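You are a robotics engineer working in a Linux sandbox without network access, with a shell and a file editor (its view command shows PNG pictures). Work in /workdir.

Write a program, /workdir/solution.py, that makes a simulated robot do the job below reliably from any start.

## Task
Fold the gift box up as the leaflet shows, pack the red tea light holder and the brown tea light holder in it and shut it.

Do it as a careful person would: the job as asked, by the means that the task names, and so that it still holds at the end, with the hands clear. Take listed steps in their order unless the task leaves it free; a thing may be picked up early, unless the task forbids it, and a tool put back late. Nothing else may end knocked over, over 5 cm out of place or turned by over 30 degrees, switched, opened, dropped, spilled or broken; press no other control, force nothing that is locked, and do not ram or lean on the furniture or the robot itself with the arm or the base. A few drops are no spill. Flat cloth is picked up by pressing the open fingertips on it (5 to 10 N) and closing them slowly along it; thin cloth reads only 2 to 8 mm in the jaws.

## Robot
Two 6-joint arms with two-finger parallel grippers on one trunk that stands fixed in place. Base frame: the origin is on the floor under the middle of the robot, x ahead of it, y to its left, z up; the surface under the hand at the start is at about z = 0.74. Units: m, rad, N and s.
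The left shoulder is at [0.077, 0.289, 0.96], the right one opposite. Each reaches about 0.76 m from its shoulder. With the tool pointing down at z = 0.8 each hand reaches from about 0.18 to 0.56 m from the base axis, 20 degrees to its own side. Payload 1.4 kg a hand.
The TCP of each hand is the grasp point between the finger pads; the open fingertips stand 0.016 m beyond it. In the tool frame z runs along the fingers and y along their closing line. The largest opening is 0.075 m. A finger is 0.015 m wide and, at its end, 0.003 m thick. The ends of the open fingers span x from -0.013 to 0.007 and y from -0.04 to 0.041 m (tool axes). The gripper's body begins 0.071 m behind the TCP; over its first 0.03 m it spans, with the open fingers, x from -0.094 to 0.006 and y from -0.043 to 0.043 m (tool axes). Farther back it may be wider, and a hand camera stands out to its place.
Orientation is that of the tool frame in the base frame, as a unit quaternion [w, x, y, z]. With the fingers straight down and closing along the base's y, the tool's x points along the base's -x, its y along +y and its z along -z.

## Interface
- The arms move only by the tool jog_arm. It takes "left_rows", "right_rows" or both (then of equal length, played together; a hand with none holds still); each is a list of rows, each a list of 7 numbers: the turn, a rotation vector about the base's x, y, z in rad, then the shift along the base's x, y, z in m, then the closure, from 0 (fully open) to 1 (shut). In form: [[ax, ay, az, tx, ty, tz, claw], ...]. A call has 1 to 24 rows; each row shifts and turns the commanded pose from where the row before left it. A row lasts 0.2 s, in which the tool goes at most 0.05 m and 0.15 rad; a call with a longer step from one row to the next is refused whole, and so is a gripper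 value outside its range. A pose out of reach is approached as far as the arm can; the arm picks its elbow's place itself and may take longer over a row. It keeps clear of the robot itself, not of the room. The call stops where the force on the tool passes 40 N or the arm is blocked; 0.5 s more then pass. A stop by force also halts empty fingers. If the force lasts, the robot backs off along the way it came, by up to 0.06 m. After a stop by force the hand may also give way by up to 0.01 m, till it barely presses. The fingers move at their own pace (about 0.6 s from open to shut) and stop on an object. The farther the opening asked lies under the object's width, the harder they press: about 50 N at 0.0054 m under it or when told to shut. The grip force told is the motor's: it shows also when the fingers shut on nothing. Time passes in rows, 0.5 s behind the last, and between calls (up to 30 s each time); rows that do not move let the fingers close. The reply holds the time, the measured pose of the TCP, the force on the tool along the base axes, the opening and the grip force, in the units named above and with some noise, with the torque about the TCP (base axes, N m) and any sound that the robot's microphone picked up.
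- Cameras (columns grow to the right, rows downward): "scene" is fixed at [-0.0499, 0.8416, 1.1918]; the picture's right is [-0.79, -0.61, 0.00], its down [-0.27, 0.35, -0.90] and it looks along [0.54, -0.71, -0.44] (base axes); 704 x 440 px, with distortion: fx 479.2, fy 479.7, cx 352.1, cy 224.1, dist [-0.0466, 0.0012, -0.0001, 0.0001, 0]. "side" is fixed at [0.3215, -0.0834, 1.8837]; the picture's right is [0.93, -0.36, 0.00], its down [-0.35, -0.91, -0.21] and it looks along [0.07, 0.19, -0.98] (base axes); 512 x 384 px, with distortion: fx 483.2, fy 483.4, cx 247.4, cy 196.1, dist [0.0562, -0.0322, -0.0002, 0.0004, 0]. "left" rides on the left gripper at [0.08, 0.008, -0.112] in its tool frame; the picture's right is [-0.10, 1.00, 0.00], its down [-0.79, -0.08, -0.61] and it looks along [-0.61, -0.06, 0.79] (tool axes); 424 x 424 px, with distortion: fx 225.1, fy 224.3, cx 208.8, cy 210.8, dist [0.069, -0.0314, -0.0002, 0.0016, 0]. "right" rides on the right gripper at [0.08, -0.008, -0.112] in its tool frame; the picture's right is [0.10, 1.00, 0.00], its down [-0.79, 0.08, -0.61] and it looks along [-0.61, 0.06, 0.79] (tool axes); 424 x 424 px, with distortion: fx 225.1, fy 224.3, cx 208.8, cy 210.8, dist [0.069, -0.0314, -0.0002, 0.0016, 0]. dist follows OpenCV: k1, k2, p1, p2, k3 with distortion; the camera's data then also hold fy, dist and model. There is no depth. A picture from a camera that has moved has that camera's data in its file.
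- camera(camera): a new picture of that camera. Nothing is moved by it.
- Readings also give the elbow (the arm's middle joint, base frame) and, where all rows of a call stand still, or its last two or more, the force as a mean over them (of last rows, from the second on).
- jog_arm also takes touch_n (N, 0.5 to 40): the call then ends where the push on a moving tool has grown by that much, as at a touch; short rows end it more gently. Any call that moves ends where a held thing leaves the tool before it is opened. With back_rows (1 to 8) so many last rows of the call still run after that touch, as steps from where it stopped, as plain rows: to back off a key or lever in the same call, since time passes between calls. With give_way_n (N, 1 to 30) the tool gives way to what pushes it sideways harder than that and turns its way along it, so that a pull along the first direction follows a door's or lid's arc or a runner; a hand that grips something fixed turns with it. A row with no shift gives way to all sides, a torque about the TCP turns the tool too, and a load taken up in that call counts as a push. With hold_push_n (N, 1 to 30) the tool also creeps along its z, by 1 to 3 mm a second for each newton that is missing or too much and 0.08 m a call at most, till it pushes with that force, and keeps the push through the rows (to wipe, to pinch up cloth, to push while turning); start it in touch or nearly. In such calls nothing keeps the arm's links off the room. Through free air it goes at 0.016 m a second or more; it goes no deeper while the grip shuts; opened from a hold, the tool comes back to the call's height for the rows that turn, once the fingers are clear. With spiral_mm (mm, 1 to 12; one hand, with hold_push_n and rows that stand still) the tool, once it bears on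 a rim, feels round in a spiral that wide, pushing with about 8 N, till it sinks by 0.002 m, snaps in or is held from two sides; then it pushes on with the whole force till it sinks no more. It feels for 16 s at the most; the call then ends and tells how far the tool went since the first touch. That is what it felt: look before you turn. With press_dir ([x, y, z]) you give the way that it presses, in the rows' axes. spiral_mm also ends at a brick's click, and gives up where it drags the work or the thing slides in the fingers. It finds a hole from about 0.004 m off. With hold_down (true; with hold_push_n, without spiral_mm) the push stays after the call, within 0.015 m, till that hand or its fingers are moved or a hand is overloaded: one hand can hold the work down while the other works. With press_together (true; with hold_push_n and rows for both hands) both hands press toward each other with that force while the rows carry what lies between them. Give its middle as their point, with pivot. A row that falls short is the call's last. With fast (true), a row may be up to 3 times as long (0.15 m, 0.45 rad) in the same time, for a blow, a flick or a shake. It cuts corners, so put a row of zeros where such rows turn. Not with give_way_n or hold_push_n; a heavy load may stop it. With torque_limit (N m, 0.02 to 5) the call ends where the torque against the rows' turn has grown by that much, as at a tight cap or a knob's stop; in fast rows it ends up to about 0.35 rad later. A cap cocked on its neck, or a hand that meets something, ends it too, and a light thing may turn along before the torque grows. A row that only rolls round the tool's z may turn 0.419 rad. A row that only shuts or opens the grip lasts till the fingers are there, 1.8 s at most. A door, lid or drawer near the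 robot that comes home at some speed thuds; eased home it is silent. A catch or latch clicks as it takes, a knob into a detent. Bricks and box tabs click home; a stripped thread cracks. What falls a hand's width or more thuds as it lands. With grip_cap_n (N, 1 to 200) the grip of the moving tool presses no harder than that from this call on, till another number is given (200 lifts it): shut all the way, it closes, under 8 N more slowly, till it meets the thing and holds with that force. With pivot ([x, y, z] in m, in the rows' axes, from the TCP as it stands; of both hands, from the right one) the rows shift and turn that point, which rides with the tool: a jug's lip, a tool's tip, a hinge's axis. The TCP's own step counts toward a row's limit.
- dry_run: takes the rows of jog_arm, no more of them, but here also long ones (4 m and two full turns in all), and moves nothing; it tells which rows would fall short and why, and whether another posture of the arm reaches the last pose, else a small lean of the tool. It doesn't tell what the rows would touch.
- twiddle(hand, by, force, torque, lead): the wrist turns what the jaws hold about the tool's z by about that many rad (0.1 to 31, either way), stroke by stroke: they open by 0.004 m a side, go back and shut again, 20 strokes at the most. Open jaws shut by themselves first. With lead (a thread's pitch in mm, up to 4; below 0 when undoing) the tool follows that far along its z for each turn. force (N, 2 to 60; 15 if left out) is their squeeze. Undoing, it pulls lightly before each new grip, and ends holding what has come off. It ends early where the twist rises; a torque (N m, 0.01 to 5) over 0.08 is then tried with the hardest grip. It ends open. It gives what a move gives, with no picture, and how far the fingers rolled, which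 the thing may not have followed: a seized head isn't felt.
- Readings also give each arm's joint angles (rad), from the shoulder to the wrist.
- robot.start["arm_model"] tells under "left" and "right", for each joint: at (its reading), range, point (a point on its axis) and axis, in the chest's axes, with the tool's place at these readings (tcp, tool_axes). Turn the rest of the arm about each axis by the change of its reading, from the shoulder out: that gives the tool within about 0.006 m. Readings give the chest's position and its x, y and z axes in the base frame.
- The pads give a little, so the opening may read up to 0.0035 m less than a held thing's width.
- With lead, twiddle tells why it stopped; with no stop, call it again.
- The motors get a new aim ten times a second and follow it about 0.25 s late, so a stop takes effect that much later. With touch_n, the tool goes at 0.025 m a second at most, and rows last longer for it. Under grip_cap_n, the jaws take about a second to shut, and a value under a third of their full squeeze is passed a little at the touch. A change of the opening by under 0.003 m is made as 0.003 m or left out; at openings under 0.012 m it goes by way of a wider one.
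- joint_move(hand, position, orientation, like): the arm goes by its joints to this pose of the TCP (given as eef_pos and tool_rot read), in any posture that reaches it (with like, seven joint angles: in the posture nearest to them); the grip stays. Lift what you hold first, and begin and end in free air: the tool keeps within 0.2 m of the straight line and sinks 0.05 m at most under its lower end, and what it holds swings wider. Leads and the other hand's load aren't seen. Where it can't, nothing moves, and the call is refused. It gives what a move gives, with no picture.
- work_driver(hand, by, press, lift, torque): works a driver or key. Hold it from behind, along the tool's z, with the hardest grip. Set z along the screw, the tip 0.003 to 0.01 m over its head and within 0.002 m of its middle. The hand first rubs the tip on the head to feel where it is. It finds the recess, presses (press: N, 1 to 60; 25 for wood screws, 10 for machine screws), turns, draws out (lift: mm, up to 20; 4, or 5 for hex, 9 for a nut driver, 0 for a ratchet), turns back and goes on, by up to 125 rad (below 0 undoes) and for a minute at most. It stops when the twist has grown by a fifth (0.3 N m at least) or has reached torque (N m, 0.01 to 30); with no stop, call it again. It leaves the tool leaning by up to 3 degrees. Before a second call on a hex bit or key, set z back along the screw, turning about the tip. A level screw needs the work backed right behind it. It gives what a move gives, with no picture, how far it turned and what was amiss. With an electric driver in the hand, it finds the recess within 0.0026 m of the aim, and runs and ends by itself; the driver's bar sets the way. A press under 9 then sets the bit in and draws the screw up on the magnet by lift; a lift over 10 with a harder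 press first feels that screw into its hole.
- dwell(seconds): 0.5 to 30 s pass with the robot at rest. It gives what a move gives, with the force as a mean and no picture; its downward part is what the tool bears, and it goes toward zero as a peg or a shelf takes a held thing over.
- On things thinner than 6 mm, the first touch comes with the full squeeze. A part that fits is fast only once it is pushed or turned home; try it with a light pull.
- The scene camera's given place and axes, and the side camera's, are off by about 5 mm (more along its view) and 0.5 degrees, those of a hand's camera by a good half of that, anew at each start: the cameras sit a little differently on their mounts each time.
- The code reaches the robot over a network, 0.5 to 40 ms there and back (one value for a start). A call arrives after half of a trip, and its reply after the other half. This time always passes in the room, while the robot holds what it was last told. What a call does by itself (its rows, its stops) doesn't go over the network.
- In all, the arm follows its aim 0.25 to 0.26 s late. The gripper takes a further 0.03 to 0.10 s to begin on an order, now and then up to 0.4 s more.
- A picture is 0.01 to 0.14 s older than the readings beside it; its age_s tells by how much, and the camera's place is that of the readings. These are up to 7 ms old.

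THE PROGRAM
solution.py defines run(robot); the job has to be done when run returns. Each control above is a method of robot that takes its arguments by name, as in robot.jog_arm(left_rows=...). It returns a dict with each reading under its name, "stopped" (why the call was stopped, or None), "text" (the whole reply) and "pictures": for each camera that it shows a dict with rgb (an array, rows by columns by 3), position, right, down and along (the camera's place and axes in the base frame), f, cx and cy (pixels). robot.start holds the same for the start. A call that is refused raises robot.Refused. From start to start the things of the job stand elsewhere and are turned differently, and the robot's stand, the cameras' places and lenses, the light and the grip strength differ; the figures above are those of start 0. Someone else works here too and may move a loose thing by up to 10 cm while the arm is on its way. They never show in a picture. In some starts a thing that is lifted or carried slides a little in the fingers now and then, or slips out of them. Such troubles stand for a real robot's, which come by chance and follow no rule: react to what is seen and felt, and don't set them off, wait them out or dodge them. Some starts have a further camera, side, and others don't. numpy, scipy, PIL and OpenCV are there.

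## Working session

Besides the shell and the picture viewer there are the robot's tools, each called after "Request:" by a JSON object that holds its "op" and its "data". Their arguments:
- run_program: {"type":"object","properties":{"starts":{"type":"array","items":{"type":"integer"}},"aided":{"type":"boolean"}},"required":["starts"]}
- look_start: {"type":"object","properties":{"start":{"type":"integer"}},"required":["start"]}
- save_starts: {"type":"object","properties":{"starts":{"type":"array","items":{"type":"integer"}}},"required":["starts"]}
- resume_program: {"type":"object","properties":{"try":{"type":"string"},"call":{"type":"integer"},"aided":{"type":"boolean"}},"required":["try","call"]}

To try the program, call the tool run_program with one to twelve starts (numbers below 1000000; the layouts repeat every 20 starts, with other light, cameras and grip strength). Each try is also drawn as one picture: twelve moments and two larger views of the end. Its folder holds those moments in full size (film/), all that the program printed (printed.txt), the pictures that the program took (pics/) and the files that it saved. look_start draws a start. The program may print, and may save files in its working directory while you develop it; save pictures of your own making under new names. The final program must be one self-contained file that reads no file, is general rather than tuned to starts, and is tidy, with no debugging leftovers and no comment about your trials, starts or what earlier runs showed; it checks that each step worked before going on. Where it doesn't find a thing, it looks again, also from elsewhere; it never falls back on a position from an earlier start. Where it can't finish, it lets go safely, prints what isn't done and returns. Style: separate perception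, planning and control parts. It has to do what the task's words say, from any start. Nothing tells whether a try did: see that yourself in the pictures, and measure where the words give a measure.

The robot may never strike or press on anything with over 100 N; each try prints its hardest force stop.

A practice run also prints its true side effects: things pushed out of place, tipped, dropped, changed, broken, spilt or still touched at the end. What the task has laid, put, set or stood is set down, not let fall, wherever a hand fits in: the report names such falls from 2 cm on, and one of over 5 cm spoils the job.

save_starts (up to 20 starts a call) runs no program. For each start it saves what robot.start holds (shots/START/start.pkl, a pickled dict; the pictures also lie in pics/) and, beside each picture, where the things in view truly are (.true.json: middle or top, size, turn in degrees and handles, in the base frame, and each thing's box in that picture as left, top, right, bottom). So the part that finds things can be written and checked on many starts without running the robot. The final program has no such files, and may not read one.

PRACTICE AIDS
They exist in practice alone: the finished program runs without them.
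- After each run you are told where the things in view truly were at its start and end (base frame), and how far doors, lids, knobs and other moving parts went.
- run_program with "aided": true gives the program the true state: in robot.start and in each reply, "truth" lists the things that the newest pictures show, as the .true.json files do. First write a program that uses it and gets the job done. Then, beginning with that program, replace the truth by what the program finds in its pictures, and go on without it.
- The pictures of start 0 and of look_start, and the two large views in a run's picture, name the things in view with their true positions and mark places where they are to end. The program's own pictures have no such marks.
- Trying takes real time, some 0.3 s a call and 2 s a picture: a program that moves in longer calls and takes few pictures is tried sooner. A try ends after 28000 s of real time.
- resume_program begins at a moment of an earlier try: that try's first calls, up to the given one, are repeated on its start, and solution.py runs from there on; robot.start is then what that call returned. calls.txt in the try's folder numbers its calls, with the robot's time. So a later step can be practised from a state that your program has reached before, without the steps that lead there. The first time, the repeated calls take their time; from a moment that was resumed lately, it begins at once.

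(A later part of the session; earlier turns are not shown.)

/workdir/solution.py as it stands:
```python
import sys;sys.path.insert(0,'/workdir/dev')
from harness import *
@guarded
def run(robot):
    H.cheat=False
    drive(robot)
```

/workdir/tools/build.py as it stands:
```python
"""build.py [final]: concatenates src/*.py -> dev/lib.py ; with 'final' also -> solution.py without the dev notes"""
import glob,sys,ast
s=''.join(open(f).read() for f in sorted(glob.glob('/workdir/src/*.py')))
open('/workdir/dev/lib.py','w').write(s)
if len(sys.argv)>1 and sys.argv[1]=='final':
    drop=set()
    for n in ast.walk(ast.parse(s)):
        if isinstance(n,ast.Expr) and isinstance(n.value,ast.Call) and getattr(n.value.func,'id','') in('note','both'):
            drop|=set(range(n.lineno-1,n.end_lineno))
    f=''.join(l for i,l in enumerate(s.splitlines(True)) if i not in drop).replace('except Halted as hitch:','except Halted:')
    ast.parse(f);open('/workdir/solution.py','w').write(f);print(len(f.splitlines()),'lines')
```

Request:
{"op": "run_program", "data": {"starts": [161,181,141,121,160,140,124,127], "aided": true}}

```text
start 161: the program ran to its end; ended at 2426 s after 902 calls; force stops 1, the hardest at 40 N; side effects: none; picture: runs/121_start161/film.png
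truly, at the start (base frame, m): gift box middle [0.297, 0.16, 0.741], turned 23.0 degrees; tea light holder middle [0.224, -0.11, 0.749], turned -166.0 degrees; gift box inside top [0.297, 0.161, 0.743], turned 23.0 degrees; tea light holder middle [0.432, -0.137, 0.749], turned 95.0 degrees; pepper mill leaflet middle [0.533, -0.508, 0.887], turned -90.0 degrees; mill foot middle [0.405, -0.508, 0.827], turned -90.0 degrees; mill knob middle [0.355, -0.388, 0.75], turned -90.0 degrees; mill collar middle [0.255, -0.388, 0.748], turned -90.0 degrees; gift box left side middle [0.195, 0.116, 0.741], turned to 0.0 degrees (shut 90.0, open 0.0); gift box back wall middle [0.256, 0.257, 0.741], turned to -0.0 degrees (shut 90.0, open 0.0); gift box front wall middle [0.338, 0.062, 0.741], turned to -0.0 degrees (shut 90.0, open 0.0); mill head middle [0.335, -0.293, 0.759], turned -90.0 degrees; gift box leaflet middle [0.527, 0.167, 0.887], turned -91.0 degrees; gift box right side middle [0.399, 0.203, 0.741], turned to 0.0 degrees (shut 90.0, open 0.0); gift box left back ear middle [0.154, 0.213, 0.741], turned to 0.0 degrees (shut 90.0, open 0.0); gift box wall top middle [0.349, 0.037, 0.741], turned to -0.0 degrees (shut 90.0, open 0.0)
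truly, at the end (base frame, m): gift box middle [0.349, 0.036, 0.741], turned 1.0 degrees; tea light holder middle [0.304, 0.037, 0.752], turned -121.0 degrees; gift box inside top [0.349, 0.038, 0.743], turned 1.0 degrees; tea light holder middle [0.381, 0.04, 0.752], turned -9.0 degrees; gift box wall top middle [0.35, -0.043, 0.789], turned to 90.8 degrees (shut 90.0, open 0.0); pyramid post middle [0.29, 0.542, 0.8], turned -90.0 degrees; gift box lid middle [0.349, 0.042, 0.786], turned to 93.6 degrees (shut 90.0, open 0.0); gift box inner wall middle [0.35, -0.039, 0.766], turned to 88.3 degrees (shut 90.0, open 0.0); gift box front wall middle [0.35, -0.046, 0.766], turned to 89.4 degrees (shut 90.0, open 0.0); pyramid post middle [0.29, 0.602, 0.8], turned -90.0 degrees; gift box lid flap middle [0.35, -0.035, 0.763], turned to 86.3 degrees (shut 90.0, open 0.0); gift box left front ear middle [0.293, -0.044, 0.766], turned to 89.6 degrees (shut 90.0, open 0.0); gift box right front ear middle [0.408, -0.041, 0.766], turned to 89.6 degrees (shut 90.0, open 0.0); turned tree middle [0.195, 0.577, 0.765], turned -90.0 degrees; gift box left lid wing middle [0.267, 0.038, 0.768], turned to 91.9 degrees (shut 90.0, open 0.0); gift box left side middle [0.262, 0.034, 0.766], turned to 89.8 degrees (shut 90.0, open 0.0)
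truly, parts that move: gift box left side turns from 90 (shut) to 0 (open) degrees: 0 at the start, 0 to 148.9 on the way, 89.8 at the end; gift box back wall turns from 90 (shut) to 0 (open) degrees: -0 at the start, -0.6 to 90.5 on the way, 88.9 at the end; gift box front wall turns from 90 (shut) to 0 (open) degrees: -0 at the start, -0.2 to 90.7 on the way, 89.4 at the end; gift box right side turns from 90 (shut) to 0 (open) degrees: 0 at the start, 0 to 146.8 on the way, 89.5 at the end; gift box left back ear turns from 90 (shut) to 0 (open) degrees: 0 at the start, -37.9 to 147 on the way, 89.5 at the end; gift box wall top turns from 90 (shut) to 0 (open) degrees: -0 at the start, -0.1 to 107.7 on the way, 90.8 at the end; gift box left front ear turns from 90 (shut) to 0 (open) degrees: -0 at the start, -38 to 139.1 on the way, 89.6 at the end; gift box right back ear turns from 90 (shut) to 0 (open) degrees: 0 at the start, -28.4 to 146.7 on the way, 89.5 at the end

start 181: the program ran to its end; ended at 2876 s after 1126 calls; force stops 2, the hardest at 40 N; side effects: none; picture: runs/121_start181/film.png
truly, at the start (base frame, m): gift box middle [0.297, 0.159, 0.741], turned 23.0 degrees; tea light holder middle [0.224, -0.11, 0.749], turned -166.0 degrees; gift box inside top [0.297, 0.161, 0.743], turned 23.0 degrees; tea light holder middle [0.432, -0.137, 0.749], turned 95.0 degrees; gift box leaflet middle [0.527, 0.166, 0.887], turned -91.0 degrees; gift box right side middle [0.399, 0.203, 0.741], turned to 0.0 degrees (shut 90.0, open 0.0); gift box back wall middle [0.256, 0.257, 0.741], turned to -0.0 degrees (shut 90.0, open 0.0); gift box right back ear middle [0.358, 0.299, 0.741], turned to 0.0 degrees (shut 90.0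, open 0.0); gift box inner wall middle [0.36, 0.012, 0.741], turned to 0.0 degrees (shut 90.0, open 0.0); gift box front wall middle [0.338, 0.062, 0.741], turned to -0.0 degrees (shut 90.0, open 0.0); gift box wall top middle [0.349, 0.037, 0.741], turned to -0.0 degrees (shut 90.0, open 0.0); gift box right front ear middle [0.441, 0.104, 0.741], turned to -0.0 degrees (shut 90.0, open 0.0); gift box left front ear middle [0.237, 0.017, 0.741], turned to -0.0 degrees (shut 90.0, open 0.0); gift box left side middle [0.195, 0.116, 0.741], turned to 0.0 degrees (shut 90.0, open 0.0); mill head middle [0.335, -0.293, 0.759], turned -90.0 degrees; gift box left back ear middle [0.155, 0.213, 0.741], turned to 0.0 degrees (shut 90.0, open 0.0)
truly, at the end (base frame, m): gift box middle [0.356, 0.077, 0.741], turned 2.0 degrees; tea light holder middle [0.397, 0.097, 0.752], turned -92.0 degrees; gift box inside top [0.356, 0.078, 0.743], turned 2.0 degrees; gift box lid middle [0.356, 0.083, 0.786], turned to 93.9 degrees (shut 90.0, open 0.0); gift box left lid wing middle [0.274, 0.078, 0.768], turned to 91.5 degrees (shut 90.0, open 0.0); gift box left side middle [0.269, 0.074, 0.766], turned to 90.1 degrees (shut 90.0, open 0.0); gift box wall top middle [0.358, -0.002, 0.789], turned to 90.6 degrees (shut 90.0, open 0.0); gift box left front ear middle [0.301, -0.003, 0.765], turned to 89.6 degrees (shut 90.0, open 0.0); gift box left back ear middle [0.294, 0.153, 0.765], turned to 89.5 degrees (shut 90.0, open 0.0); gift box inner wall middle [0.358, 0.002, 0.766], turned to 88.6 degrees (shut 90.0, open 0.0); gift box lid flap middle [0.358, 0.006, 0.763], turned to 86.0 degrees (shut 90.0, open 0.0); gift box front wall middle [0.358, -0.005, 0.766], turned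 to 89.4 degrees (shut 90.0, open 0.0); gift box back wall middle [0.354, 0.159, 0.766], turned to 88.6 degrees (shut 90.0, open 0.0); gift box right front ear middle [0.415, 0.0, 0.766], turned to 89.6 degrees (shut 90.0, open 0.0); gift box right lid wing middle [0.435, 0.083, 0.768], turned to 97.4 degrees (shut 90.0, open 0.0); gift box right side middle [0.442, 0.079, 0.766], turned to 89.6 degrees (shut 90.0, open 0.0)
truly, parts that move: gift box right side turns from 90 (shut) to 0 (open) degrees: 0 at the start, 0 to 145.7 on the way, 89.6 at the end; gift box back wall turns from 90 (shut) to 0 (open) degrees: -0 at the start, -0.5 to 90.5 on the way, 88.6 at the end; gift box right back ear turns from 90 (shut) to 0 (open) degrees: 0 at the start, -26.8 to 147.3 on the way, 89.5 at the end; gift box inner wall turns from 90 (shut) to 0 (open) degrees: 0 at the start, 0 to 110.7 on the way, 88.6 at the end; gift box front wall turns from 90 (shut) to 0 (open) degrees: -0 at the start, -0.1 to 90.6 on the way, 89.4 at the end; gift box wall top turns from 90 (shut) to 0 (open) degrees: -0 at the start, -0 to 107.2 on the way, 90.6 at the end; gift box right front ear turns from 90 (shut) to 0 (open) degrees: -0 at the start, -26.8 to 138.8 on the way, 89.6 at the end; gift box left front ear turns from 90 (shut) to 0 (open) degrees: -0 at the start, -61.8 to 139.4 on the way, 89.6 at the end

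start 141: the program ran to its end; ended at 2664 s after 1046 calls; force stops 2, the hardest at 40 N; side effects: none; picture: runs/121_start141/film.png
truly, at the start (base frame, m): gift box middle [0.297, 0.159, 0.741], turned 23.0 degrees; tea light holder middle [0.224, -0.11, 0.749], turned -166.0 degrees; gift box inside top [0.297, 0.161, 0.743], turned 23.0 degrees; tea light holder middle [0.432, -0.137, 0.749], turned 95.0 degrees; gift box inner wall middle [0.36, 0.012, 0.741], turned to 0.0 degrees (shut 90.0, open 0.0); gift box wall top middle [0.349, 0.037, 0.741], turned to -0.0 degrees (shut 90.0, open 0.0); gift box left front ear middle [0.237, 0.017, 0.741], turned to -0.0 degrees (shut 90.0, open 0.0); gift box front wall middle [0.338, 0.062, 0.741], turned to -0.0 degrees (shut 90.0, open 0.0); gift box back wall middle [0.256, 0.257, 0.741], turned to -0.0 degrees (shut 90.0, open 0.0); gift box left side middle [0.195, 0.116, 0.741], turned to 0.0 degrees (shut 90.0, open 0.0); gift box leaflet middle [0.527, 0.166, 0.887], turned -91.0 degrees; mill head middle [0.335, -0.293, 0.759], turned -90.0 degrees; gift box right side middle [0.399, 0.203, 0.741], turned to 0.0 degrees (shut 90.0, open 0.0); gift box left back ear middle [0.155, 0.213, 0.741], turned to 0.0 degrees (shut 90.0, open 0.0); gift box right back ear middle [0.358, 0.299, 0.741], turned to 0.0 degrees (shut 90.0, open 0.0); maple band middle [0.225, -0.293, 0.746], turned -90.0 degrees
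truly, at the end (base frame, m): gift box middle [0.352, 0.038, 0.741], turned 2.0 degrees; tea light holder middle [0.307, 0.04, 0.752], turned -121.0 degrees; gift box inside top [0.352, 0.04, 0.743], turned 2.0 degrees; tea light holder middle [0.382, 0.043, 0.752], turned -9.0 degrees; gift box lid middle [0.352, 0.044, 0.786], turned to 93.7 degrees (shut 90.0, open 0.0); gift box left lid wing middle [0.271, 0.04, 0.768], turned to 94.5 degrees (shut 90.0, open 0.0); gift box wall top middle [0.354, -0.04, 0.789], turned to 92.0 degrees (shut 90.0, open 0.0); gift box left side middle [0.265, 0.036, 0.766], turned to 89.7 degrees (shut 90.0, open 0.0); gift box left back ear middle [0.29, 0.115, 0.766], turned to 89.5 degrees (shut 90.0, open 0.0); gift box back wall middle [0.349, 0.12, 0.766], turned to 88.8 degrees (shut 90.0, open 0.0); gift box inner wall middle [0.354, -0.037, 0.766], turned to 87.2 degrees (shut 90.0, open 0.0); gift box lid flap middle [0.354, -0.033, 0.763], turned to 86.2 degrees (shut 90.0, open 0.0); gift box left front ear middle [0.297, -0.042, 0.766], turned to 89.6 degrees (shut 90.0, open 0.0); gift box front wall middle [0.354, -0.044, 0.766], turned to 89.4 degrees (shut 90.0, open 0.0); gift box right lid wing middle [0.431, 0.044, 0.768], turned to 96.8 degrees (shut 90.0, open 0.0); gift box right back ear middle [0.409, 0.118, 0.766], turned to 89.5 degrees (shut 90.0, open 0.0)
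truly, parts that move: gift box inner wall turns from 90 (shut) to 0 (open) degrees: 0 at the start, 0 to 109.8 on the way, 87.2 at the end; gift box wall top turns from 90 (shut) to 0 (open) degrees: -0 at the start, -0 to 107.2 on the way, 92 at the end; gift box left front ear turns from 90 (shut) to 0 (open) degrees: -0 at the start, -27.9 to 139.9 on the way, 89.6 at the end; gift box front wall turns from 90 (shut) to 0 (open) degrees: -0 at the start, -0.1 to 91 on the way, 89.4 at the end; gift box back wall turns from 90 (shut) to 0 (open) degrees: -0 at the start, -1 to 90.5 on the way, 88.8 at the end; gift box left side turns from 90 (shut) to 0 (open) degrees: 0 at the start, 0 to 146.3 on the way, 89.7 at the end; gift box right side turns from 90 (shut) to 0 (open) degrees: 0 at the start, 0 to 146 on the way, 89.5 at the end; gift box left back ear turns from 90 (shut) to 0 (open) degrees: 0 at the start, -27.9 to 146.7 on the way, 89.5 at the end

start 121: the program ran to its end; ended at 2329 s after 982 calls; force stops 3, the hardest at 40 N; side effects: none; picture: runs/121_start121/film.png
truly, at the start (base frame, m): gift box middle [0.297, 0.159, 0.741], turned 23.0 degrees; tea light holder middle [0.224, -0.11, 0.749], turned -166.0 degrees; gift box inside top [0.297, 0.161, 0.743], turned 23.0 degrees; tea light holder middle [0.432, -0.137, 0.749], turned 95.0 degrees; gift box leaflet middle [0.527, 0.166, 0.887], turned -91.0 degrees; gift box inner wall middle [0.36, 0.012, 0.741], turned to 0.0 degrees (shut 90.0, open 0.0); gift box left side middle [0.195, 0.116, 0.741], turned to 0.0 degrees (shut 90.0, open 0.0); gift box front wall middle [0.338, 0.062, 0.741], turned to -0.0 degrees (shut 90.0, open 0.0); gift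 box back wall middle [0.256, 0.257, 0.741], turned to -0.0 degrees (shut 90.0, open 0.0); gift box left front ear middle [0.237, 0.017, 0.741], turned to -0.0 degrees (shut 90.0, open 0.0); gift box right side middle [0.399, 0.203, 0.741], turned to 0.0 degrees (shut 90.0, open 0.0); gift box wall top middle [0.349, 0.037, 0.741], turned to -0.0 degrees (shut 90.0, open 0.0); mill head middle [0.335, -0.293, 0.759], turned -90.0 degrees; gift box left back ear middle [0.155, 0.213, 0.741], turned to 0.0 degrees (shut 90.0, open 0.0); gift box right front ear middle [0.441, 0.104, 0.741], turned to -0.0 degrees (shut 90.0, open 0.0); gift box right back ear middle [0.358, 0.299, 0.741], turned to 0.0 degrees (shut 90.0, open 0.0)
truly, at the end (base frame, m): gift box middle [0.354, 0.045, 0.741], turned 3.0 degrees; tea light holder middle [0.311, 0.047, 0.752], turned -120.0 degrees; gift box inside top [0.354, 0.047, 0.743], turned 3.0 degrees; gift box lid middle [0.354, 0.051, 0.786], turned to 92.9 degrees (shut 90.0, open 0.0); gift box left lid wing middle [0.273, 0.044, 0.768], turned to 92.9 degrees (shut 90.0, open 0.0); gift box left side middle [0.267, 0.04, 0.766], turned to 89.5 degrees (shut 90.0, open 0.0); gift box left back ear middle [0.29, 0.12, 0.766], turned to 89.6 degrees (shut 90.0, open 0.0); gift box back wall middle [0.349, 0.127, 0.766], turned to 89.6 degrees (shut 90.0, open 0.0); gift box wall top middle [0.358, -0.033, 0.79], turned to 90.5 degrees (shut 90.0, open 0.0); gift box inner wall middle [0.358, -0.029, 0.766], turned to 88.6 degrees (shut 90.0, open 0.0); gift box lid flap middle [0.358, -0.026, 0.763], turned to 87.2 degrees (shut 90.0, open 0.0); gift box right lid wing middle [0.433, 0.053, 0.768], turned to 97.7 degrees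 (shut 90.0, open 0.0); gift box left front ear middle [0.301, -0.036, 0.766], turned to 89.6 degrees (shut 90.0, open 0.0); gift box front wall middle [0.359, -0.036, 0.766], turned to 89.4 degrees (shut 90.0, open 0.0); gift box right side middle [0.44, 0.05, 0.766], turned to 89.5 degrees (shut 90.0, open 0.0); gift box right front ear middle [0.416, -0.03, 0.766], turned to 89.6 degrees (shut 90.0, open 0.0)
truly, parts that move: gift box inner wall turns from 90 (shut) to 0 (open) degrees: 0 at the start, 0 to 106.1 on the way, 88.6 at the end; gift box left side turns from 90 (shut) to 0 (open) degrees: 0 at the start, 0 to 145.6 on the way, 89.5 at the end; gift box front wall turns from 90 (shut) to 0 (open) degrees: -0 at the start, -0.1 to 91 on the way, 89.4 at the end; gift box back wall turns from 90 (shut) to 0 (open) degrees: -0 at the start, -1.4 to 90.5 on the way, 89.6 at the end; gift box left front ear turns from 90 (shut) to 0 (open) degrees: -0 at the start, -26.6 to 139 on the way, 89.6 at the end; gift box right side turns from 90 (shut) to 0 (open) degrees: 0 at the start, 0 to 144.9 on the way, 89.5 at the end; gift box wall top turns from 90 (shut) to 0 (open) degrees: -0 at the start, -0 to 106.7 on the way, 90.5 at the end; gift box left back ear turns from 90 (shut) to 0 (open) degrees: 0 at the start, -26.5 to 146.9 on the way, 89.6 at the end

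start 160: the program ran to its end; ended at 1975 s after 752 calls; force stops 1, the hardest at 40 N; side effects: none; picture: runs/121_start160/film.png
truly, at the start (base frame, m): gift box middle [0.386, 0.145, 0.741], turned 23.0 degrees; tea light holder middle [0.436, -0.12, 0.749], turned 142.0 degrees; gift box inside top [0.385, 0.147, 0.743], turned 23.0 degrees; tea light holder middle [0.593, -0.068, 0.749], turned -109.0 degrees; gift box left side middle [0.284, 0.101, 0.741], turned to 0.0 degrees (shut 90.0, open 0.0); gift box left back ear middle [0.243, 0.198, 0.741], turned to 0.0 degrees (shut 90.0, open 0.0); gift box back wall middle [0.344, 0.242, 0.741], turned to -0.0 degrees (shut 90.0, open 0.0); gift box left front ear middle [0.326, 0.003, 0.741], turned to -0.0 degrees (shut 90.0, open 0.0); gift box front wall middle [0.427, 0.048, 0.741], turned to -0.0 degrees (shut 90.0, open 0.0); mill collar middle [0.355, -0.338, 0.748], turned -90.0 degrees; gift box wall top middle [0.438, 0.023, 0.741], turned to -0.0 degrees (shut 90.0, open 0.0); gift box right side middle [0.487, 0.189, 0.741], turned to 0.0 degrees (shut 90.0, open 0.0); gift box inner wall middle [0.449, -0.002, 0.741], turned to 0.0 degrees (shut 90.0, open 0.0); gift box left lid wing middle [0.211, 0.298, 0.741], turned to 0.0 degrees (shut 90.0, open 0.0); gift box lid middle [0.304, 0.335, 0.741], turned to -0.0 degrees (shut 90.0, open 0.0); gift box right back ear middle [0.445, 0.285, 0.741], turned to 0.0 degrees (shut 90.0, open 0.0)
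truly, at the end (base frame, m): gift box middle [0.398, 0.062, 0.741], turned 1.0 degrees; tea light holder middle [0.359, 0.062, 0.752], turned 68.0 degrees; gift box inside top [0.398, 0.064, 0.743], turned 1.0 degrees; tea light holder middle [0.439, 0.067, 0.752], turned -168.0 degrees; gift box lid middle [0.398, 0.068, 0.786], turned to 93.1 degrees (shut 90.0, open 0.0); gift box back wall middle [0.397, 0.144, 0.766], turned to 89.4 degrees (shut 90.0, open 0.0); gift box right back ear middle [0.456, 0.141, 0.766], turned to 89.5 degrees (shut 90.0, open 0.0); gift box left back ear middle [0.337, 0.139, 0.766], turned to 89.5 degrees (shut 90.0, open 0.0); gift box right lid wing middle [0.479, 0.067, 0.768], turned to 94.1 degrees (shut 90.0, open 0.0); gift box right side middle [0.485, 0.063, 0.766], turned to 89.5 degrees (shut 90.0, open 0.0); gift box wall top middle [0.399, -0.017, 0.789], turned to 91.6 degrees (shut 90.0, open 0.0); gift box left lid wing middle [0.317, 0.064, 0.768], turned to 93.9 degrees (shut 90.0, open 0.0); gift box left side middle [0.311, 0.061, 0.766], turned to 89.5 degrees (shut 90.0, open 0.0); gift box lid flap middle [0.399, -0.009, 0.763], turned to 87.0 degrees (shut 90.0, open 0.0); gift box inner wall middle [0.399, -0.013, 0.766], turned to 87.6 degrees (shut 90.0, open 0.0); gift box front wall middle [0.399, -0.02, 0.766], turned to 89.4 degrees (shut 90.0, open 0.0)
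truly, parts that move: gift box left side turns from 90 (shut) to 0 (open) degrees: 0 at the start, 0 to 144.7 on the way, 89.5 at the end; gift box left back ear turns from 90 (shut) to 0 (open) degrees: 0 at the start, -24.2 to 147.3 on the way, 89.5 at the end; gift box back wall turns from 90 (shut) to 0 (open) degrees: -0 at the start, -0.9 to 90.5 on the way, 89.4 at the end; gift box left front ear turns from 90 (shut) to 0 (open) degrees: -0 at the start, -24.2 to 139.3 on the way, 89.6 at the end; gift box front wall turns from 90 (shut) to 0 (open) degrees: -0 at the start, -0.1 to 91.1 on the way, 89.4 at the end; gift box wall top turns from 90 (shut) to 0 (open) degrees: -0 at the start, -0 to 111.1 on the way, 91.6 at the end; gift box right side turns from 90 (shut) to 0 (open) degrees: 0 at the start, 0 to 146.6 on the way, 89.5 at the end; gift box inner wall turns from 90 (shut) to 0 (open) degrees: 0 at the start, -0.4 to 107.5 on the way, 87.6 at the end

start 140: the program ran to its end; ended at 1856 s after 721 calls; force stops 0; side effects: none; picture: runs/121_start140/film.png
truly, at the start (base frame, m): gift box middle [0.386, 0.145, 0.741], turned 23.0 degrees; tea light holder middle [0.436, -0.12, 0.749], turned 142.0 degrees; gift box inside top [0.385, 0.147, 0.743], turned 23.0 degrees; tea light holder middle [0.593, -0.068, 0.749], turned -109.0 degrees; gift box back wall middle [0.344, 0.242, 0.741], turned to -0.0 degrees (shut 90.0, open 0.0); gift box left side middle [0.284, 0.101, 0.741], turned to 0.0 degrees (shut 90.0, open 0.0); maple band middle [0.325, -0.243, 0.746], turned -90.0 degrees; gift box left back ear middle [0.243, 0.198, 0.741], turned to 0.0 degrees (shut 90.0, open 0.0); gift box right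 side middle [0.487, 0.189, 0.741], turned to 0.0 degrees (shut 90.0, open 0.0); gift box left front ear middle [0.326, 0.003, 0.741], turned to -0.0 degrees (shut 90.0, open 0.0); gift box front wall middle [0.427, 0.048, 0.741], turned to -0.0 degrees (shut 90.0, open 0.0); gift box right back ear middle [0.445, 0.285, 0.741], turned to 0.0 degrees (shut 90.0, open 0.0); mill head middle [0.435, -0.243, 0.759], turned -90.0 degrees; gift box wall top middle [0.438, 0.023, 0.741], turned to -0.0 degrees (shut 90.0, open 0.0); gift box lid middle [0.304, 0.335, 0.741], turned to -0.0 degrees (shut 90.0, open 0.0); gift box inner wall middle [0.449, -0.002, 0.741], turned to 0.0 degrees (shut 90.0, open 0.0)
truly, at the end (base frame, m): gift box middle [0.393, 0.066, 0.741], turned 0.0 degrees; tea light holder middle [0.354, 0.065, 0.752], turned 68.0 degrees; gift box inside top [0.393, 0.068, 0.743], turned 0.0 degrees; tea light holder middle [0.433, 0.069, 0.752], turned -154.0 degrees; gift box lid middle [0.393, 0.071, 0.786], turned to 92.9 degrees (shut 90.0, open 0.0); gift box left lid wing middle [0.312, 0.069, 0.768], turned to 93.6 degrees (shut 90.0, open 0.0); gift box wall top middle [0.393, -0.012, 0.789], turned to 91.2 degrees (shut 90.0, open 0.0); gift box left side middle [0.306, 0.066, 0.766], turned to 89.5 degrees (shut 90.0, open 0.0); gift box left back ear middle [0.333, 0.145, 0.766], turned to 89.6 degrees (shut 90.0, open 0.0); gift box back wall middle [0.393, 0.148, 0.766], turned to 89.6 degrees (shut 90.0, open 0.0); gift box inner wall middle [0.393, -0.009, 0.766], turned to 87.9 degrees (shut 90.0, open 0.0); gift box lid flap middle [0.393, -0.005, 0.763], turned to 87.2 degrees (shut 90.0, open 0.0); gift box left front ear middle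 [0.335, -0.012, 0.766], turned to 89.6 degrees (shut 90.0, open 0.0); gift box front wall middle [0.393, -0.016, 0.766], turned to 89.4 degrees (shut 90.0, open 0.0); gift box right lid wing middle [0.474, 0.069, 0.768], turned to 94.1 degrees (shut 90.0, open 0.0); gift box right side middle [0.48, 0.066, 0.766], turned to 89.5 degrees (shut 90.0, open 0.0)
truly, parts that move: gift box back wall turns from 90 (shut) to 0 (open) degrees: -0 at the start, -0.6 to 90.5 on the way, 89.6 at the end; gift box left side turns from 90 (shut) to 0 (open) degrees: 0 at the start, 0 to 144 on the way, 89.5 at the end; gift box left back ear turns from 90 (shut) to 0 (open) degrees: 0 at the start, -22.1 to 147.3 on the way, 89.6 at the end; gift box right side turns from 90 (shut) to 0 (open) degrees: 0 at the start, 0 to 146.5 on the way, 89.5 at the end; gift box left front ear turns from 90 (shut) to 0 (open) degrees: -0 at the start, -22.2 to 138.8 on the way, 89.6 at the end; gift box front wall turns from 90 (shut) to 0 (open) degrees: -0 at the start, -0.1 to 91 on the way, 89.4 at the end; gift box right back ear turns from 90 (shut) to 0 (open) degrees: 0 at the start, -27.9 to 147.1 on the way, 89.6 at the end; gift box wall top turns from 90 (shut) to 0 (open) degrees: -0 at the start, -0 to 107.8 on the way, 91.2 at the end

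start 124: the program ran to its end; ended at 2582 s after 981 calls; force stops 1, the hardest at 40 N; side effects: none; picture: runs/121_start124/film.png
truly, at the start (base frame, m): gift box middle [0.27, 0.182, 0.741], turned 11.0 degrees; tea light holder middle [0.357, -0.089, 0.749], turned -14.0 degrees; gift box inside top [0.27, 0.184, 0.743], turned 11.0 degrees; tea light holder middle [0.524, -0.117, 0.749], turned 139.0 degrees; pepper mill leaflet middle [0.533, -0.458, 0.887], turned -90.0 degrees; mill foot middle [0.405, -0.458, 0.827], turned -90.0 degrees; gift box right back ear middle [0.36, 0.306, 0.741], turned to 0.0 degrees (shut 90.0, open 0.0); gift box leaflet middle [0.532, 0.202, 0.887], turned -90.0 degrees; gift box back wall middle [0.251, 0.286, 0.741], turned to -0.0 degrees (shut 90.0, open 0.0); gift box right side middle [0.379, 0.203, 0.741], turned to 0.0 degrees (shut 90.0, open 0.0); mill knob middle [0.355, -0.338, 0.75], turned -90.0 degrees; gift box right lid wing middle [0.33, 0.406, 0.741], turned to 0.0 degrees (shut 90.0, open 0.0); gift box lid middle [0.232, 0.385, 0.741], turned to 0.0 degrees (shut 90.0, open 0.0); mill collar middle [0.255, -0.338, 0.748], turned -90.0 degrees; mill barrel middle [0.39, -0.663, 0.775], turned -90.0 degrees; gift box right front ear middle [0.399, 0.097, 0.741], turned to -0.0 degrees (shut 90.0, open 0.0)
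truly, at the end (base frame, m): gift box middle [0.362, 0.074, 0.741], turned 2.0 degrees; tea light holder middle [0.332, 0.072, 0.752], turned 2.0 degrees; gift box inside top [0.362, 0.076, 0.743], turned 2.0 degrees; tea light holder middle [0.409, 0.074, 0.752], turned 111.0 degrees; gift box lid middle [0.361, 0.081, 0.787], turned to 94.3 degrees (shut 90.0, open 0.0); gift box back wall middle [0.359, 0.157, 0.766], turned to 87.5 degrees (shut 90.0, open 0.0); gift box right back ear middle [0.419, 0.154, 0.766], turned to 89.4 degrees (shut 90.0, open 0.0); gift box right lid wing middle [0.442, 0.081, 0.769], turned to 94.9 degrees (shut 90.0, open 0.0); gift box left back ear middle [0.3, 0.151, 0.766], turned to 89.4 degrees (shut 90.0, open 0.0); gift box right side middle [0.448, 0.077, 0.766], turned to 89.7 degrees (shut 90.0, open 0.0); gift box wall top middle [0.364, -0.004, 0.789], turned to 94.1 degrees (shut 90.0, open 0.0); gift box leaflet middle [0.532, 0.202, 0.887], turned -90.0 degrees; gift box left lid wing middle [0.28, 0.077, 0.769], turned to 92.2 degrees (shut 90.0, open 0.0); gift box left side middle [0.275, 0.072, 0.766], turned to 89.7 degrees (shut 90.0, open 0.0); gift box lid flap middle [0.364, 0.004, 0.765], turned to 85.4 degrees (shut 90.0, open 0.0); gift box inner wall middle [0.364, 0.0, 0.765], turned to 85.0 degrees (shut 90.0, open 0.0)
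truly, parts that move: gift box right back ear turns from 90 (shut) to 0 (open) degrees: 0 at the start, -38.7 to 147.3 on the way, 89.4 at the end; gift box back wall turns from 90 (shut) to 0 (open) degrees: -0 at the start, -0.9 to 90.5 on the way, 87.5 at the end; gift box right side turns from 90 (shut) to 0 (open) degrees: 0 at the start, 0 to 150.6 on the way, 89.7 at the end; gift box right lid wing turns from 90 (shut) to 0 (open) degrees: 0 at the start, 0 to 162.8 on the way, 94.9 at the end; gift box lid turns from 90 (shut) to 0 (open) degrees: 0 at the start, -0.8 to 94.3 on the way, 94.3 at the end; gift box right front ear turns from 90 (shut) to 0 (open) degrees: -0 at the start, -38.1 to 139 on the way, 89.6 at the end; gift box left back ear turns from 90 (shut) to 0 (open) degrees: 0 at the start, -27.9 to 146.9 on the way, 89.4 at the end; gift box front wall turns from 90 (shut) to 0 (open) degrees: -0 at the start, -0.1 to 90.7 on the way, 89.4 at the end

start 127: the program ran to its end; ended at 2683 s after 1052 calls; force stops 0; side effects: none; picture: runs/121_start127/film.png
truly, at the start (base frame, m): gift box middle [0.27, 0.169, 0.741], turned 1.0 degrees; tea light holder middle [0.193, -0.068, 0.749], turned -67.0 degrees; gift box inside top [0.27, 0.171, 0.743], turned 1.0 degrees; tea light holder middle [0.313, -0.106, 0.749], turned 39.0 degrees; gift box inner wall middle [0.272, 0.009, 0.741], turned to 0.0 degrees (shut 90.0, open 0.0); gift box wall top middle [0.271, 0.036, 0.741], turned to -0.0 degrees (shut 90.0, open 0.0); gift box front wall middle [0.271, 0.063, 0.741], turned to -0.0 degrees (shut 90.0, open 0.0); gift box right front ear middle [0.381, 0.063, 0.741], turned to -0.0 degrees (shut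 90.0, open 0.0); gift box left front ear middle [0.16, 0.06, 0.741], turned to -0.0 degrees (shut 90.0, open 0.0); gift box leaflet middle [0.526, 0.208, 0.887], turned -89.0 degrees; gift box back wall middle [0.269, 0.275, 0.741], turned to -0.0 degrees (shut 90.0, open 0.0); gift box right back ear middle [0.379, 0.275, 0.741], turned to 0.0 degrees (shut 90.0, open 0.0); gift box right side middle [0.38, 0.17, 0.741], turned to 0.0 degrees (shut 90.0, open 0.0); mill head middle [0.335, -0.243, 0.759], turned -90.0 degrees; gift box lid middle [0.267, 0.375, 0.741], turned to 0.0 degrees (shut 90.0, open 0.0); gift box right lid wing middle [0.368, 0.379, 0.741], turned to 0.0 degrees (shut 90.0, open 0.0)
truly, at the end (base frame, m): gift box middle [0.354, 0.056, 0.741], turned 0.0 degrees; tea light holder middle [0.315, 0.057, 0.752], turned -129.0 degrees; gift box inside top [0.354, 0.058, 0.743], turned 0.0 degrees; tea light holder middle [0.385, 0.058, 0.752], turned 118.0 degrees; gift box left back ear middle [0.294, 0.134, 0.766], turned to 89.5 degrees (shut 90.0, open 0.0); gift box lid middle [0.354, 0.062, 0.786], turned to 93.1 degrees (shut 90.0, open 0.0); gift box back wall middle [0.354, 0.138, 0.766], turned to 89.4 degrees (shut 90.0, open 0.0); gift box left lid wing middle [0.273, 0.059, 0.768], turned to 92.1 degrees (shut 90.0, open 0.0); gift box left side middle [0.268, 0.055, 0.766], turned to 89.7 degrees (shut 90.0, open 0.0); gift box right back ear middle [0.413, 0.135, 0.766], turned to 89.5 degrees (shut 90.0, open 0.0); gift box wall top middle [0.355, -0.022, 0.789], turned to 91.5 degrees (shut 90.0, open 0.0); gift box right lid wing middle [0.434, 0.06, 0.768], turned to 96.4 degrees (shut 90.0, open 0.0); gift box left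 front ear middle [0.297, -0.023, 0.766], turned to 89.6 degrees (shut 90.0, open 0.0); gift box lid flap middle [0.355, -0.015, 0.763], turned to 87.0 degrees (shut 90.0, open 0.0); gift box right side middle [0.441, 0.057, 0.766], turned to 89.5 degrees (shut 90.0, open 0.0); gift box inner wall middle [0.355, -0.019, 0.766], turned to 87.6 degrees (shut 90.0, open 0.0)
truly, parts that move: gift box inner wall turns from 90 (shut) to 0 (open) degrees: 0 at the start, -0.1 to 110.4 on the way, 87.6 at the end; gift box wall top turns from 90 (shut) to 0 (open) degrees: -0 at the start, -0 to 105.3 on the way, 91.5 at the end; gift box front wall turns from 90 (shut) to 0 (open) degrees: -0 at the start, -0.2 to 90.7 on the way, 89.4 at the end; gift box right front ear turns from 90 (shut) to 0 (open) degrees: -0 at the start, -44.1 to 139.2 on the way, 89.6 at the end; gift box left front ear turns from 90 (shut) to 0 (open) degrees: -0 at the start, -28 to 139.2 on the way, 89.6 at the end; gift box back wall turns from 90 (shut) to 0 (open) degrees: -0 at the start, -1.2 to 90.5 on the way, 89.4 at the end; gift box right back ear turns from 90 (shut) to 0 (open) degrees: 0 at the start, -44 to 147.2 on the way, 89.5 at the end; gift box right side turns from 90 (shut) to 0 (open) degrees: 0 at the start, 0 to 150.4 on the way, 89.5 at the end
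```

```bash
cd /workdir; for s in 161 181 141 121 160 140 124 127; do echo == $s; grep -E "HITCH|MOVED|NEAR|UNFIN| part \|| loose |DONE|MARK (fail|done)" runs/121_start$s/out.txt | cut -c1-170; done
```

```text
== 161
23 NEAR left 5 7/8 sphere 35 [491. 180. 942.] ['attempt', 'stroke']
24 NEAR left 1 0/4 sphere 11 [488. 173. 831.] ['stroke', 'settle']
29 MOVED gift box leaflet [ 2. -1.  0.] since 28
268 NEAR right 4 0/24 sphere 17 [503. -49. 917.] ['attempt', 'twist']
276 MOVED gift box leaflet [2. 0. 1.] since 232
310 HITCH row 2 (row 2: the arm would meet the robot's body; short by 0.006 m and 0.0 rad) | l [-95.2 105.1  51.9] F[ 0 -1 -3] f0 w49 g0 | L89 R88 LB-20 T6 LF83 RB-13 I10
503 part | r [ -25.7 -123.    16.6] F[ 0 -1 -7] f8 w3 g59 | L87 F20 R86 LB88 T48 LF83 RB88? I10 RF83
== 181
24 NEAR left 4 0/4 sphere 11 [495. 168. 852.] ['stroke', 'settle']
29 MOVED gift box leaflet [3. 0. 1.] since 28
242 NEAR left 3 43/44 sphere 35 [477. -87. 887.] ['attempt', 'stroke']
243 NEAR left 3 0/4 sphere 35 [475. -85. 883.] ['stroke', 'move_together']
244 NEAR left 1 0/4 sphere 35 [474. -87. 882.] ['move_together', 'move_together']
247 NEAR left 5 0/8 sphere 35 [473. -88. 886.] ['attempt', 'stroke']
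582 part | r [ -25.4 -123.3   10.6] F[ 0 -1 -5] f5 w2 g58 | R86 RB88? I4 F12 T66 RF83 LF83 L88 LB88
852 HITCH no free way | l [-81.6 176.6 133. ] F[ 0  0 -1] f3 w74 g0 | R89? RB88 I88? F89? T91? RF90? LF90? L90 LB87 RW98
== 141
23 NEAR left 1 7/8 sphere 11 [488. 174. 830.] ['attempt', 'stroke']
24 NEAR left 1 0/4 sphere 11 [490. 173. 831.] ['stroke', 'settle']
31 MOVED gift box leaflet [2. 0. 0.] since 30
294 HITCH no free way | l [-87.3 100.9 204.1] F[ 0  0 -3] f1 w75 g0 | I8? T8? LF83 L88 R87 LB-13 RB-13 RF83?
328 HITCH row 1 (row 1: the arm would meet the robot's body; short by 0.007 m and 0.0 rad) | l [-93.8 106.8  57.7] F[0 0 0] f1 w47 g0 | I8 T8 LF83 L87 R87 LB-13 RB-13 RF8
522 part | r [ -25.9 -124.7   15.5] F[ 0 -1 -7] f7 w2 g59 | I6 T55 LF83 F17 L86 R86 LB88 RB88? RF83
712 HITCH no free way | l [-95.1 143.5 119.7] F[ 0  0 -1] f2 w75 g0 | I87? T92? LF90 F89? L90 R90? LB87 RB88 RF90? RW97
== 121
23 NEAR left 1 7/8 sphere 11 [488. 175. 830.] ['attempt', 'stroke']
24 NEAR left -3 0/4 sphere 11 [493. 173. 833.] ['stroke', 'settle']
30 MOVED gift box leaflet [3. 0. 1.] since 29
394 HITCH row 2 (row 2: the arm would meet the other arm; short by 0.005 m and 0.017 rad) | r [  -0.6 -106.6    2.4] F[ 0  1 -7] f8 w0 g0 | I10 L87 LF83 R86 T6 LB88 RF82 
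477 part | r [ -25.6 -123.8   15.4] F[ 0 -1 -8] f7 w2 g59 | I6 L86 F17 LF83 R85 T56 LB88 RF82 RB88?
654 HITCH no free way | l [-82.3 182.4 129.6] F[ 0 -1 -2] f5 w75 g0 | I89? L90 F89? LF90? R89? T90? LB87 RF90? RB88 RW98
== 160
364 part | r [ -12.9 -117.5   25.3] F[  2   0 -13] f12 w3 g50 | L86 LB88 LF83 F33 T41 R86 RB88 RF83
514 HITCH no free way | l [-97.2 178.2 127.9] F[ 0  0 -1] f1 w75 g0 | L89 LB88 LF90 F89? T92 R89 I88? LW27 RB88 RF90? RW94
== 140
350 part | r [ -12.6 -115.8   26.4] F[  2   1 -13] f11 w3 g50 | L85 LB88 R86 LF83 F35 RB88 T39 RF83
== 124
541 part | r [ -13.7 -121.    20.4] F[  1   0 -11] f7 w3 g60 | RB88? R87 RF83 LB88 F26 L86 LF83 T51
== 127
289 MOVED gift box leaflet [2. 1. 1.] since 260
447 MOVED pepper mill leaflet [ 2.  0. -1.] since 444
616 part | r [ -25.3 -120.9   20.1] F[ 1 -1 -9] f7 w4 g54 | I2 T54 F23 RF83 LF83 RB88? R87 LB88 L86
937 HITCH stopped in row 6 (right hand): the held thing left the tool; the commanded pose is now the measured one | r [ -90.1 -488.8   85.9] F[0 0 0] f1 w40 g0 | I88? T92
956 NEAR right 3 1/24 sphere 35 [ 333. -495.  902.] ['carry_holder', 'clamp']
957 NEAR right 3 0/4 sphere 35 [ 333. -496.  901.] ['attempt', 'carry_holder']
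```

```bash
cd /workdir; grep -nE "LF-(3[0-9]|[4-6][0-9])" runs/121_start181/out.txt | cut -c1-170 | head -12; echo; grep -E "MARK" runs/121_start181/out.txt | cut -c1-120; grep -E "^(85[0-9]|84[5-9]) " runs/121_start181/out.txt | cut -c1-170
```

```text
104:269 === MARK S2 t 836 R86 RB-11 RF-5 LF-34 L93 LB-34 (316, 28, 0, 34.0, 0)
105:269 plan right 0.8 Stroke(length=52.0, flip=-1, pitch=-12, along=-15, roll=38, press=20, grip=9) None | l [-38.3  28.8 146.3] F[0 0 0] f2 w75 g0 | R86 RB-11 RF-5 LF-3
107:277 grip 14.0 69.7 | r [ -18.3 -117.3    3. ] F[  0   3 -21] f23 w70 g6 | R86 RB-11? RF-4 LF-34 L93 LB-34?
108:278 top 41.0 56.6 | r [ -19.2 -116.     4.6] F[  0   4 -21] f25 w58 g3 | R86 RB-11? I25 T20 RF-4 LF-34 L93 LB-34?
111:286 === MARK T t 890 R86 RB-11 I10 T6 RF-6 LF-34 L93 LB-34 (315, 27, 1, 34.0, 0)
112:286 slide left Pinch(name='near side', flip=-1, pitch=0, along=0) [294. -34.] 30.0 0.7 | r [ 10.1 -83.7 133.7] F[0 0 0] f7 w75 g0 | R86 RB-11? I10 T6 RF-6 LF-34 L93 L
115:299 plan right 0.8 Twist(name='near front ear', flip=-1, pitch=12, limit=140) [ 47.1 180.1   2.4] | l [-21.1 -22.8 130. ] F[0 0 0] f8 w74 g0 | R86 RB-11 I10 T6 RF-8 L
118:310 grip | r [-103.4 -101.7   29.7] F[-1 -1  3] f1 w3 g11 | R86? RB-11 I10 T6 RF-8? LF-34 L89 LB-34?

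20 === MARK survey t 32  (297, 159, 0, 23.0, 0)
100 === MARK S1 t 326 R87 RB-11 RF-11 (288, 157, 0, 23.0, 0)
269 === MARK S2 t 836 R86 RB-11 RF-5 LF-34 L93 LB-34 (316, 28, 0, 34.0, 0)
286 === MARK T t 890 R86 RB-11 I10 T6 RF-6 LF-34 L93 LB-34 (315, 27, 1, 34.0, 0)
322 === MARK E1 t 976 R86 RB-11 I10 T6 RF-8 LF83 L88 LB-34 (287, -26, 1, 31.0, 0)
346 === MARK E2 t 1037 R87 RB-11 I10 T6 RF83 LF83 L88 LB-34 (287, -26, 1, 31.0, 0)
489 === MARK E3 t 1342 R87 RB-11 I10 T6 RF82 LF83 L89 LB88 (373, -94, 1, 32.0, 0)
541 === MARK E4 t 1468 R88 RB88 I10 T6 RF82 LF83 L88 LB88 (372, -97, 1, 31.0, 0)
649 === MARK R t 1730 R89 RB88 I88 F89 T92 RF90 LF90 L90 LB87 (263, 75, 0, 3.0, 0)
743 === MARK W1 t 1969 R89 RB88 I88 F89 T91 RF90 LF90 L90 LB87 RW98 (241, 167, 1, -11.0, 0)
959 === MARK W2 t 2515 R89 RB87 I88 F89 T91 RF90 LF90 L90 LB87 RW98 LW92 (356, 76, 1, 1.0, 0)
989 === MARK P t 2583 R89 RB87 I88 F89 T91 RF90 LF90 L90 LB87 RW98 P68 LW92 (356, 78, 1, 1.0, 0)
1014 === MARK B t 2653 R89 B44 RB88 I88 F89 T91 RF90 LF90 L90 LB88 D18 RW98 P64 LW92 (355, 77, 0, 1.0, 0)
1041 === MARK H1 t 2710 R89 B43 RB88 I88 F89 T91 RF90 LF90 L90 LB88 D6 RW98 P64 LW92 (356, 78, 0, 1.0, 0)
1066 === MARK H2 t 2756 R89 B43 RB88 I88 F89 T91 RF90 LF90 L90 LB88 D6 RW97 P64 LW92 (356, 78, 0, 1.0, 0)
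1125 === MARK D t 2875 R90 B89 RB90 I89 F89 T91 RF90 LF90 L90 LB90 D94 RW97 P86 LW92 (356, 77, 0, 2.0, 0)
848 HALT row 14 (row 14: the arm would meet the robot's body; short by 0.001 m and 0.052 rad) | l [-110.8  182.1  114.7] F[ 1 -2 -5] f1 w74 g0 | R89? RB88 I88? F89? T91? 
850 HALT row 5 (row 5: the arm would meet the robot's body; short by 0.003 m and 0.07 rad) | l [-96.6 180.4 123.6] F[ 0 -1 -4] f2 w74 g0 | R89? RB88 I88? F89? T91? RF90? 
852 HALT row 6 (row 6: the arm would meet the robot's body; short by 0.005 m and 0.052 rad) | l [-81.6 176.6 133. ] F[ 0  0 -1] f3 w74 g0 | R89? RB88 I88? F89? T91? RF90?
852 HITCH no free way | l [-81.6 176.6 133. ] F[ 0  0 -1] f3 w74 g0 | R89? RB88 I88? F89? T91? RF90? LF90? L90 LB87 RW98
858   look l q0.89/0.95 j[ 3  3 -4] LW=15~(0?) err [ 10 -10  -1]
858 plan left 0.3 Stroke(length=39.7, flip=1, pitch=24, along=0, roll=38, press=18, grip=13) None | l [-11.6  45.  233.5] F[0 0 0] f4 w74 g0 | R89 RB88 I88 F89 T91 RF90? 
```

```bash
cd /workdir; python3 tools/build.py final; cp solution.py final_e.py; cp -r src src_122; wc -l solution.py; awk 'length>120' solution.py | head; grep -nE "\bnote\(|\bboth\(|open\(|pickle|/workdir|truth" solution.py | head; python3 -m pyflakes solution.py 2>&1 | head; python3 -c "import ast;ast.parse(open('solution.py').read())"; head -40 solution.py
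```

```text
2767 lines
2767 solution.py
python3.13: No module named pyflakes
"""Fold a mailer box from its flat blank, pack two tea light holders and shut it.

Lengths are in millimetres, forces in newtons and named angles in degrees; they are
converted at the robot's interface.  The file has four parts: models, perception,
planning and control, followed by the steps of the job.
"""
import re
from contextlib import suppress
from copy import deepcopy
from dataclasses import dataclass, field, replace
from functools import partial
from itertools import product

import cv2
import numpy as np
from scipy.ndimage import binary_dilation, binary_opening, distance_transform_edt, map_coordinates, minimum_filter1d
from scipy.spatial import cKDTree
from scipy.spatial.transform import Rotation


class Unfinished(Exception):
    """A step could not be completed; the text says which."""


# ======================================================================================
# Models: geometry, the arms and the box
# ======================================================================================

SIDES = ("left", "right")
PLATE_FRONT, PLATE_HEIGHTS = 152.0, (800.0, 861.0)
TABLE = 740.0
X, Y, Z = np.eye(3)


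def unit(v):
    return v / np.maximum(np.linalg.norm(v, axis=-1, keepdims=True), 1e-12)


def dot(a, b):
    return (a * b).sum(-1)
```

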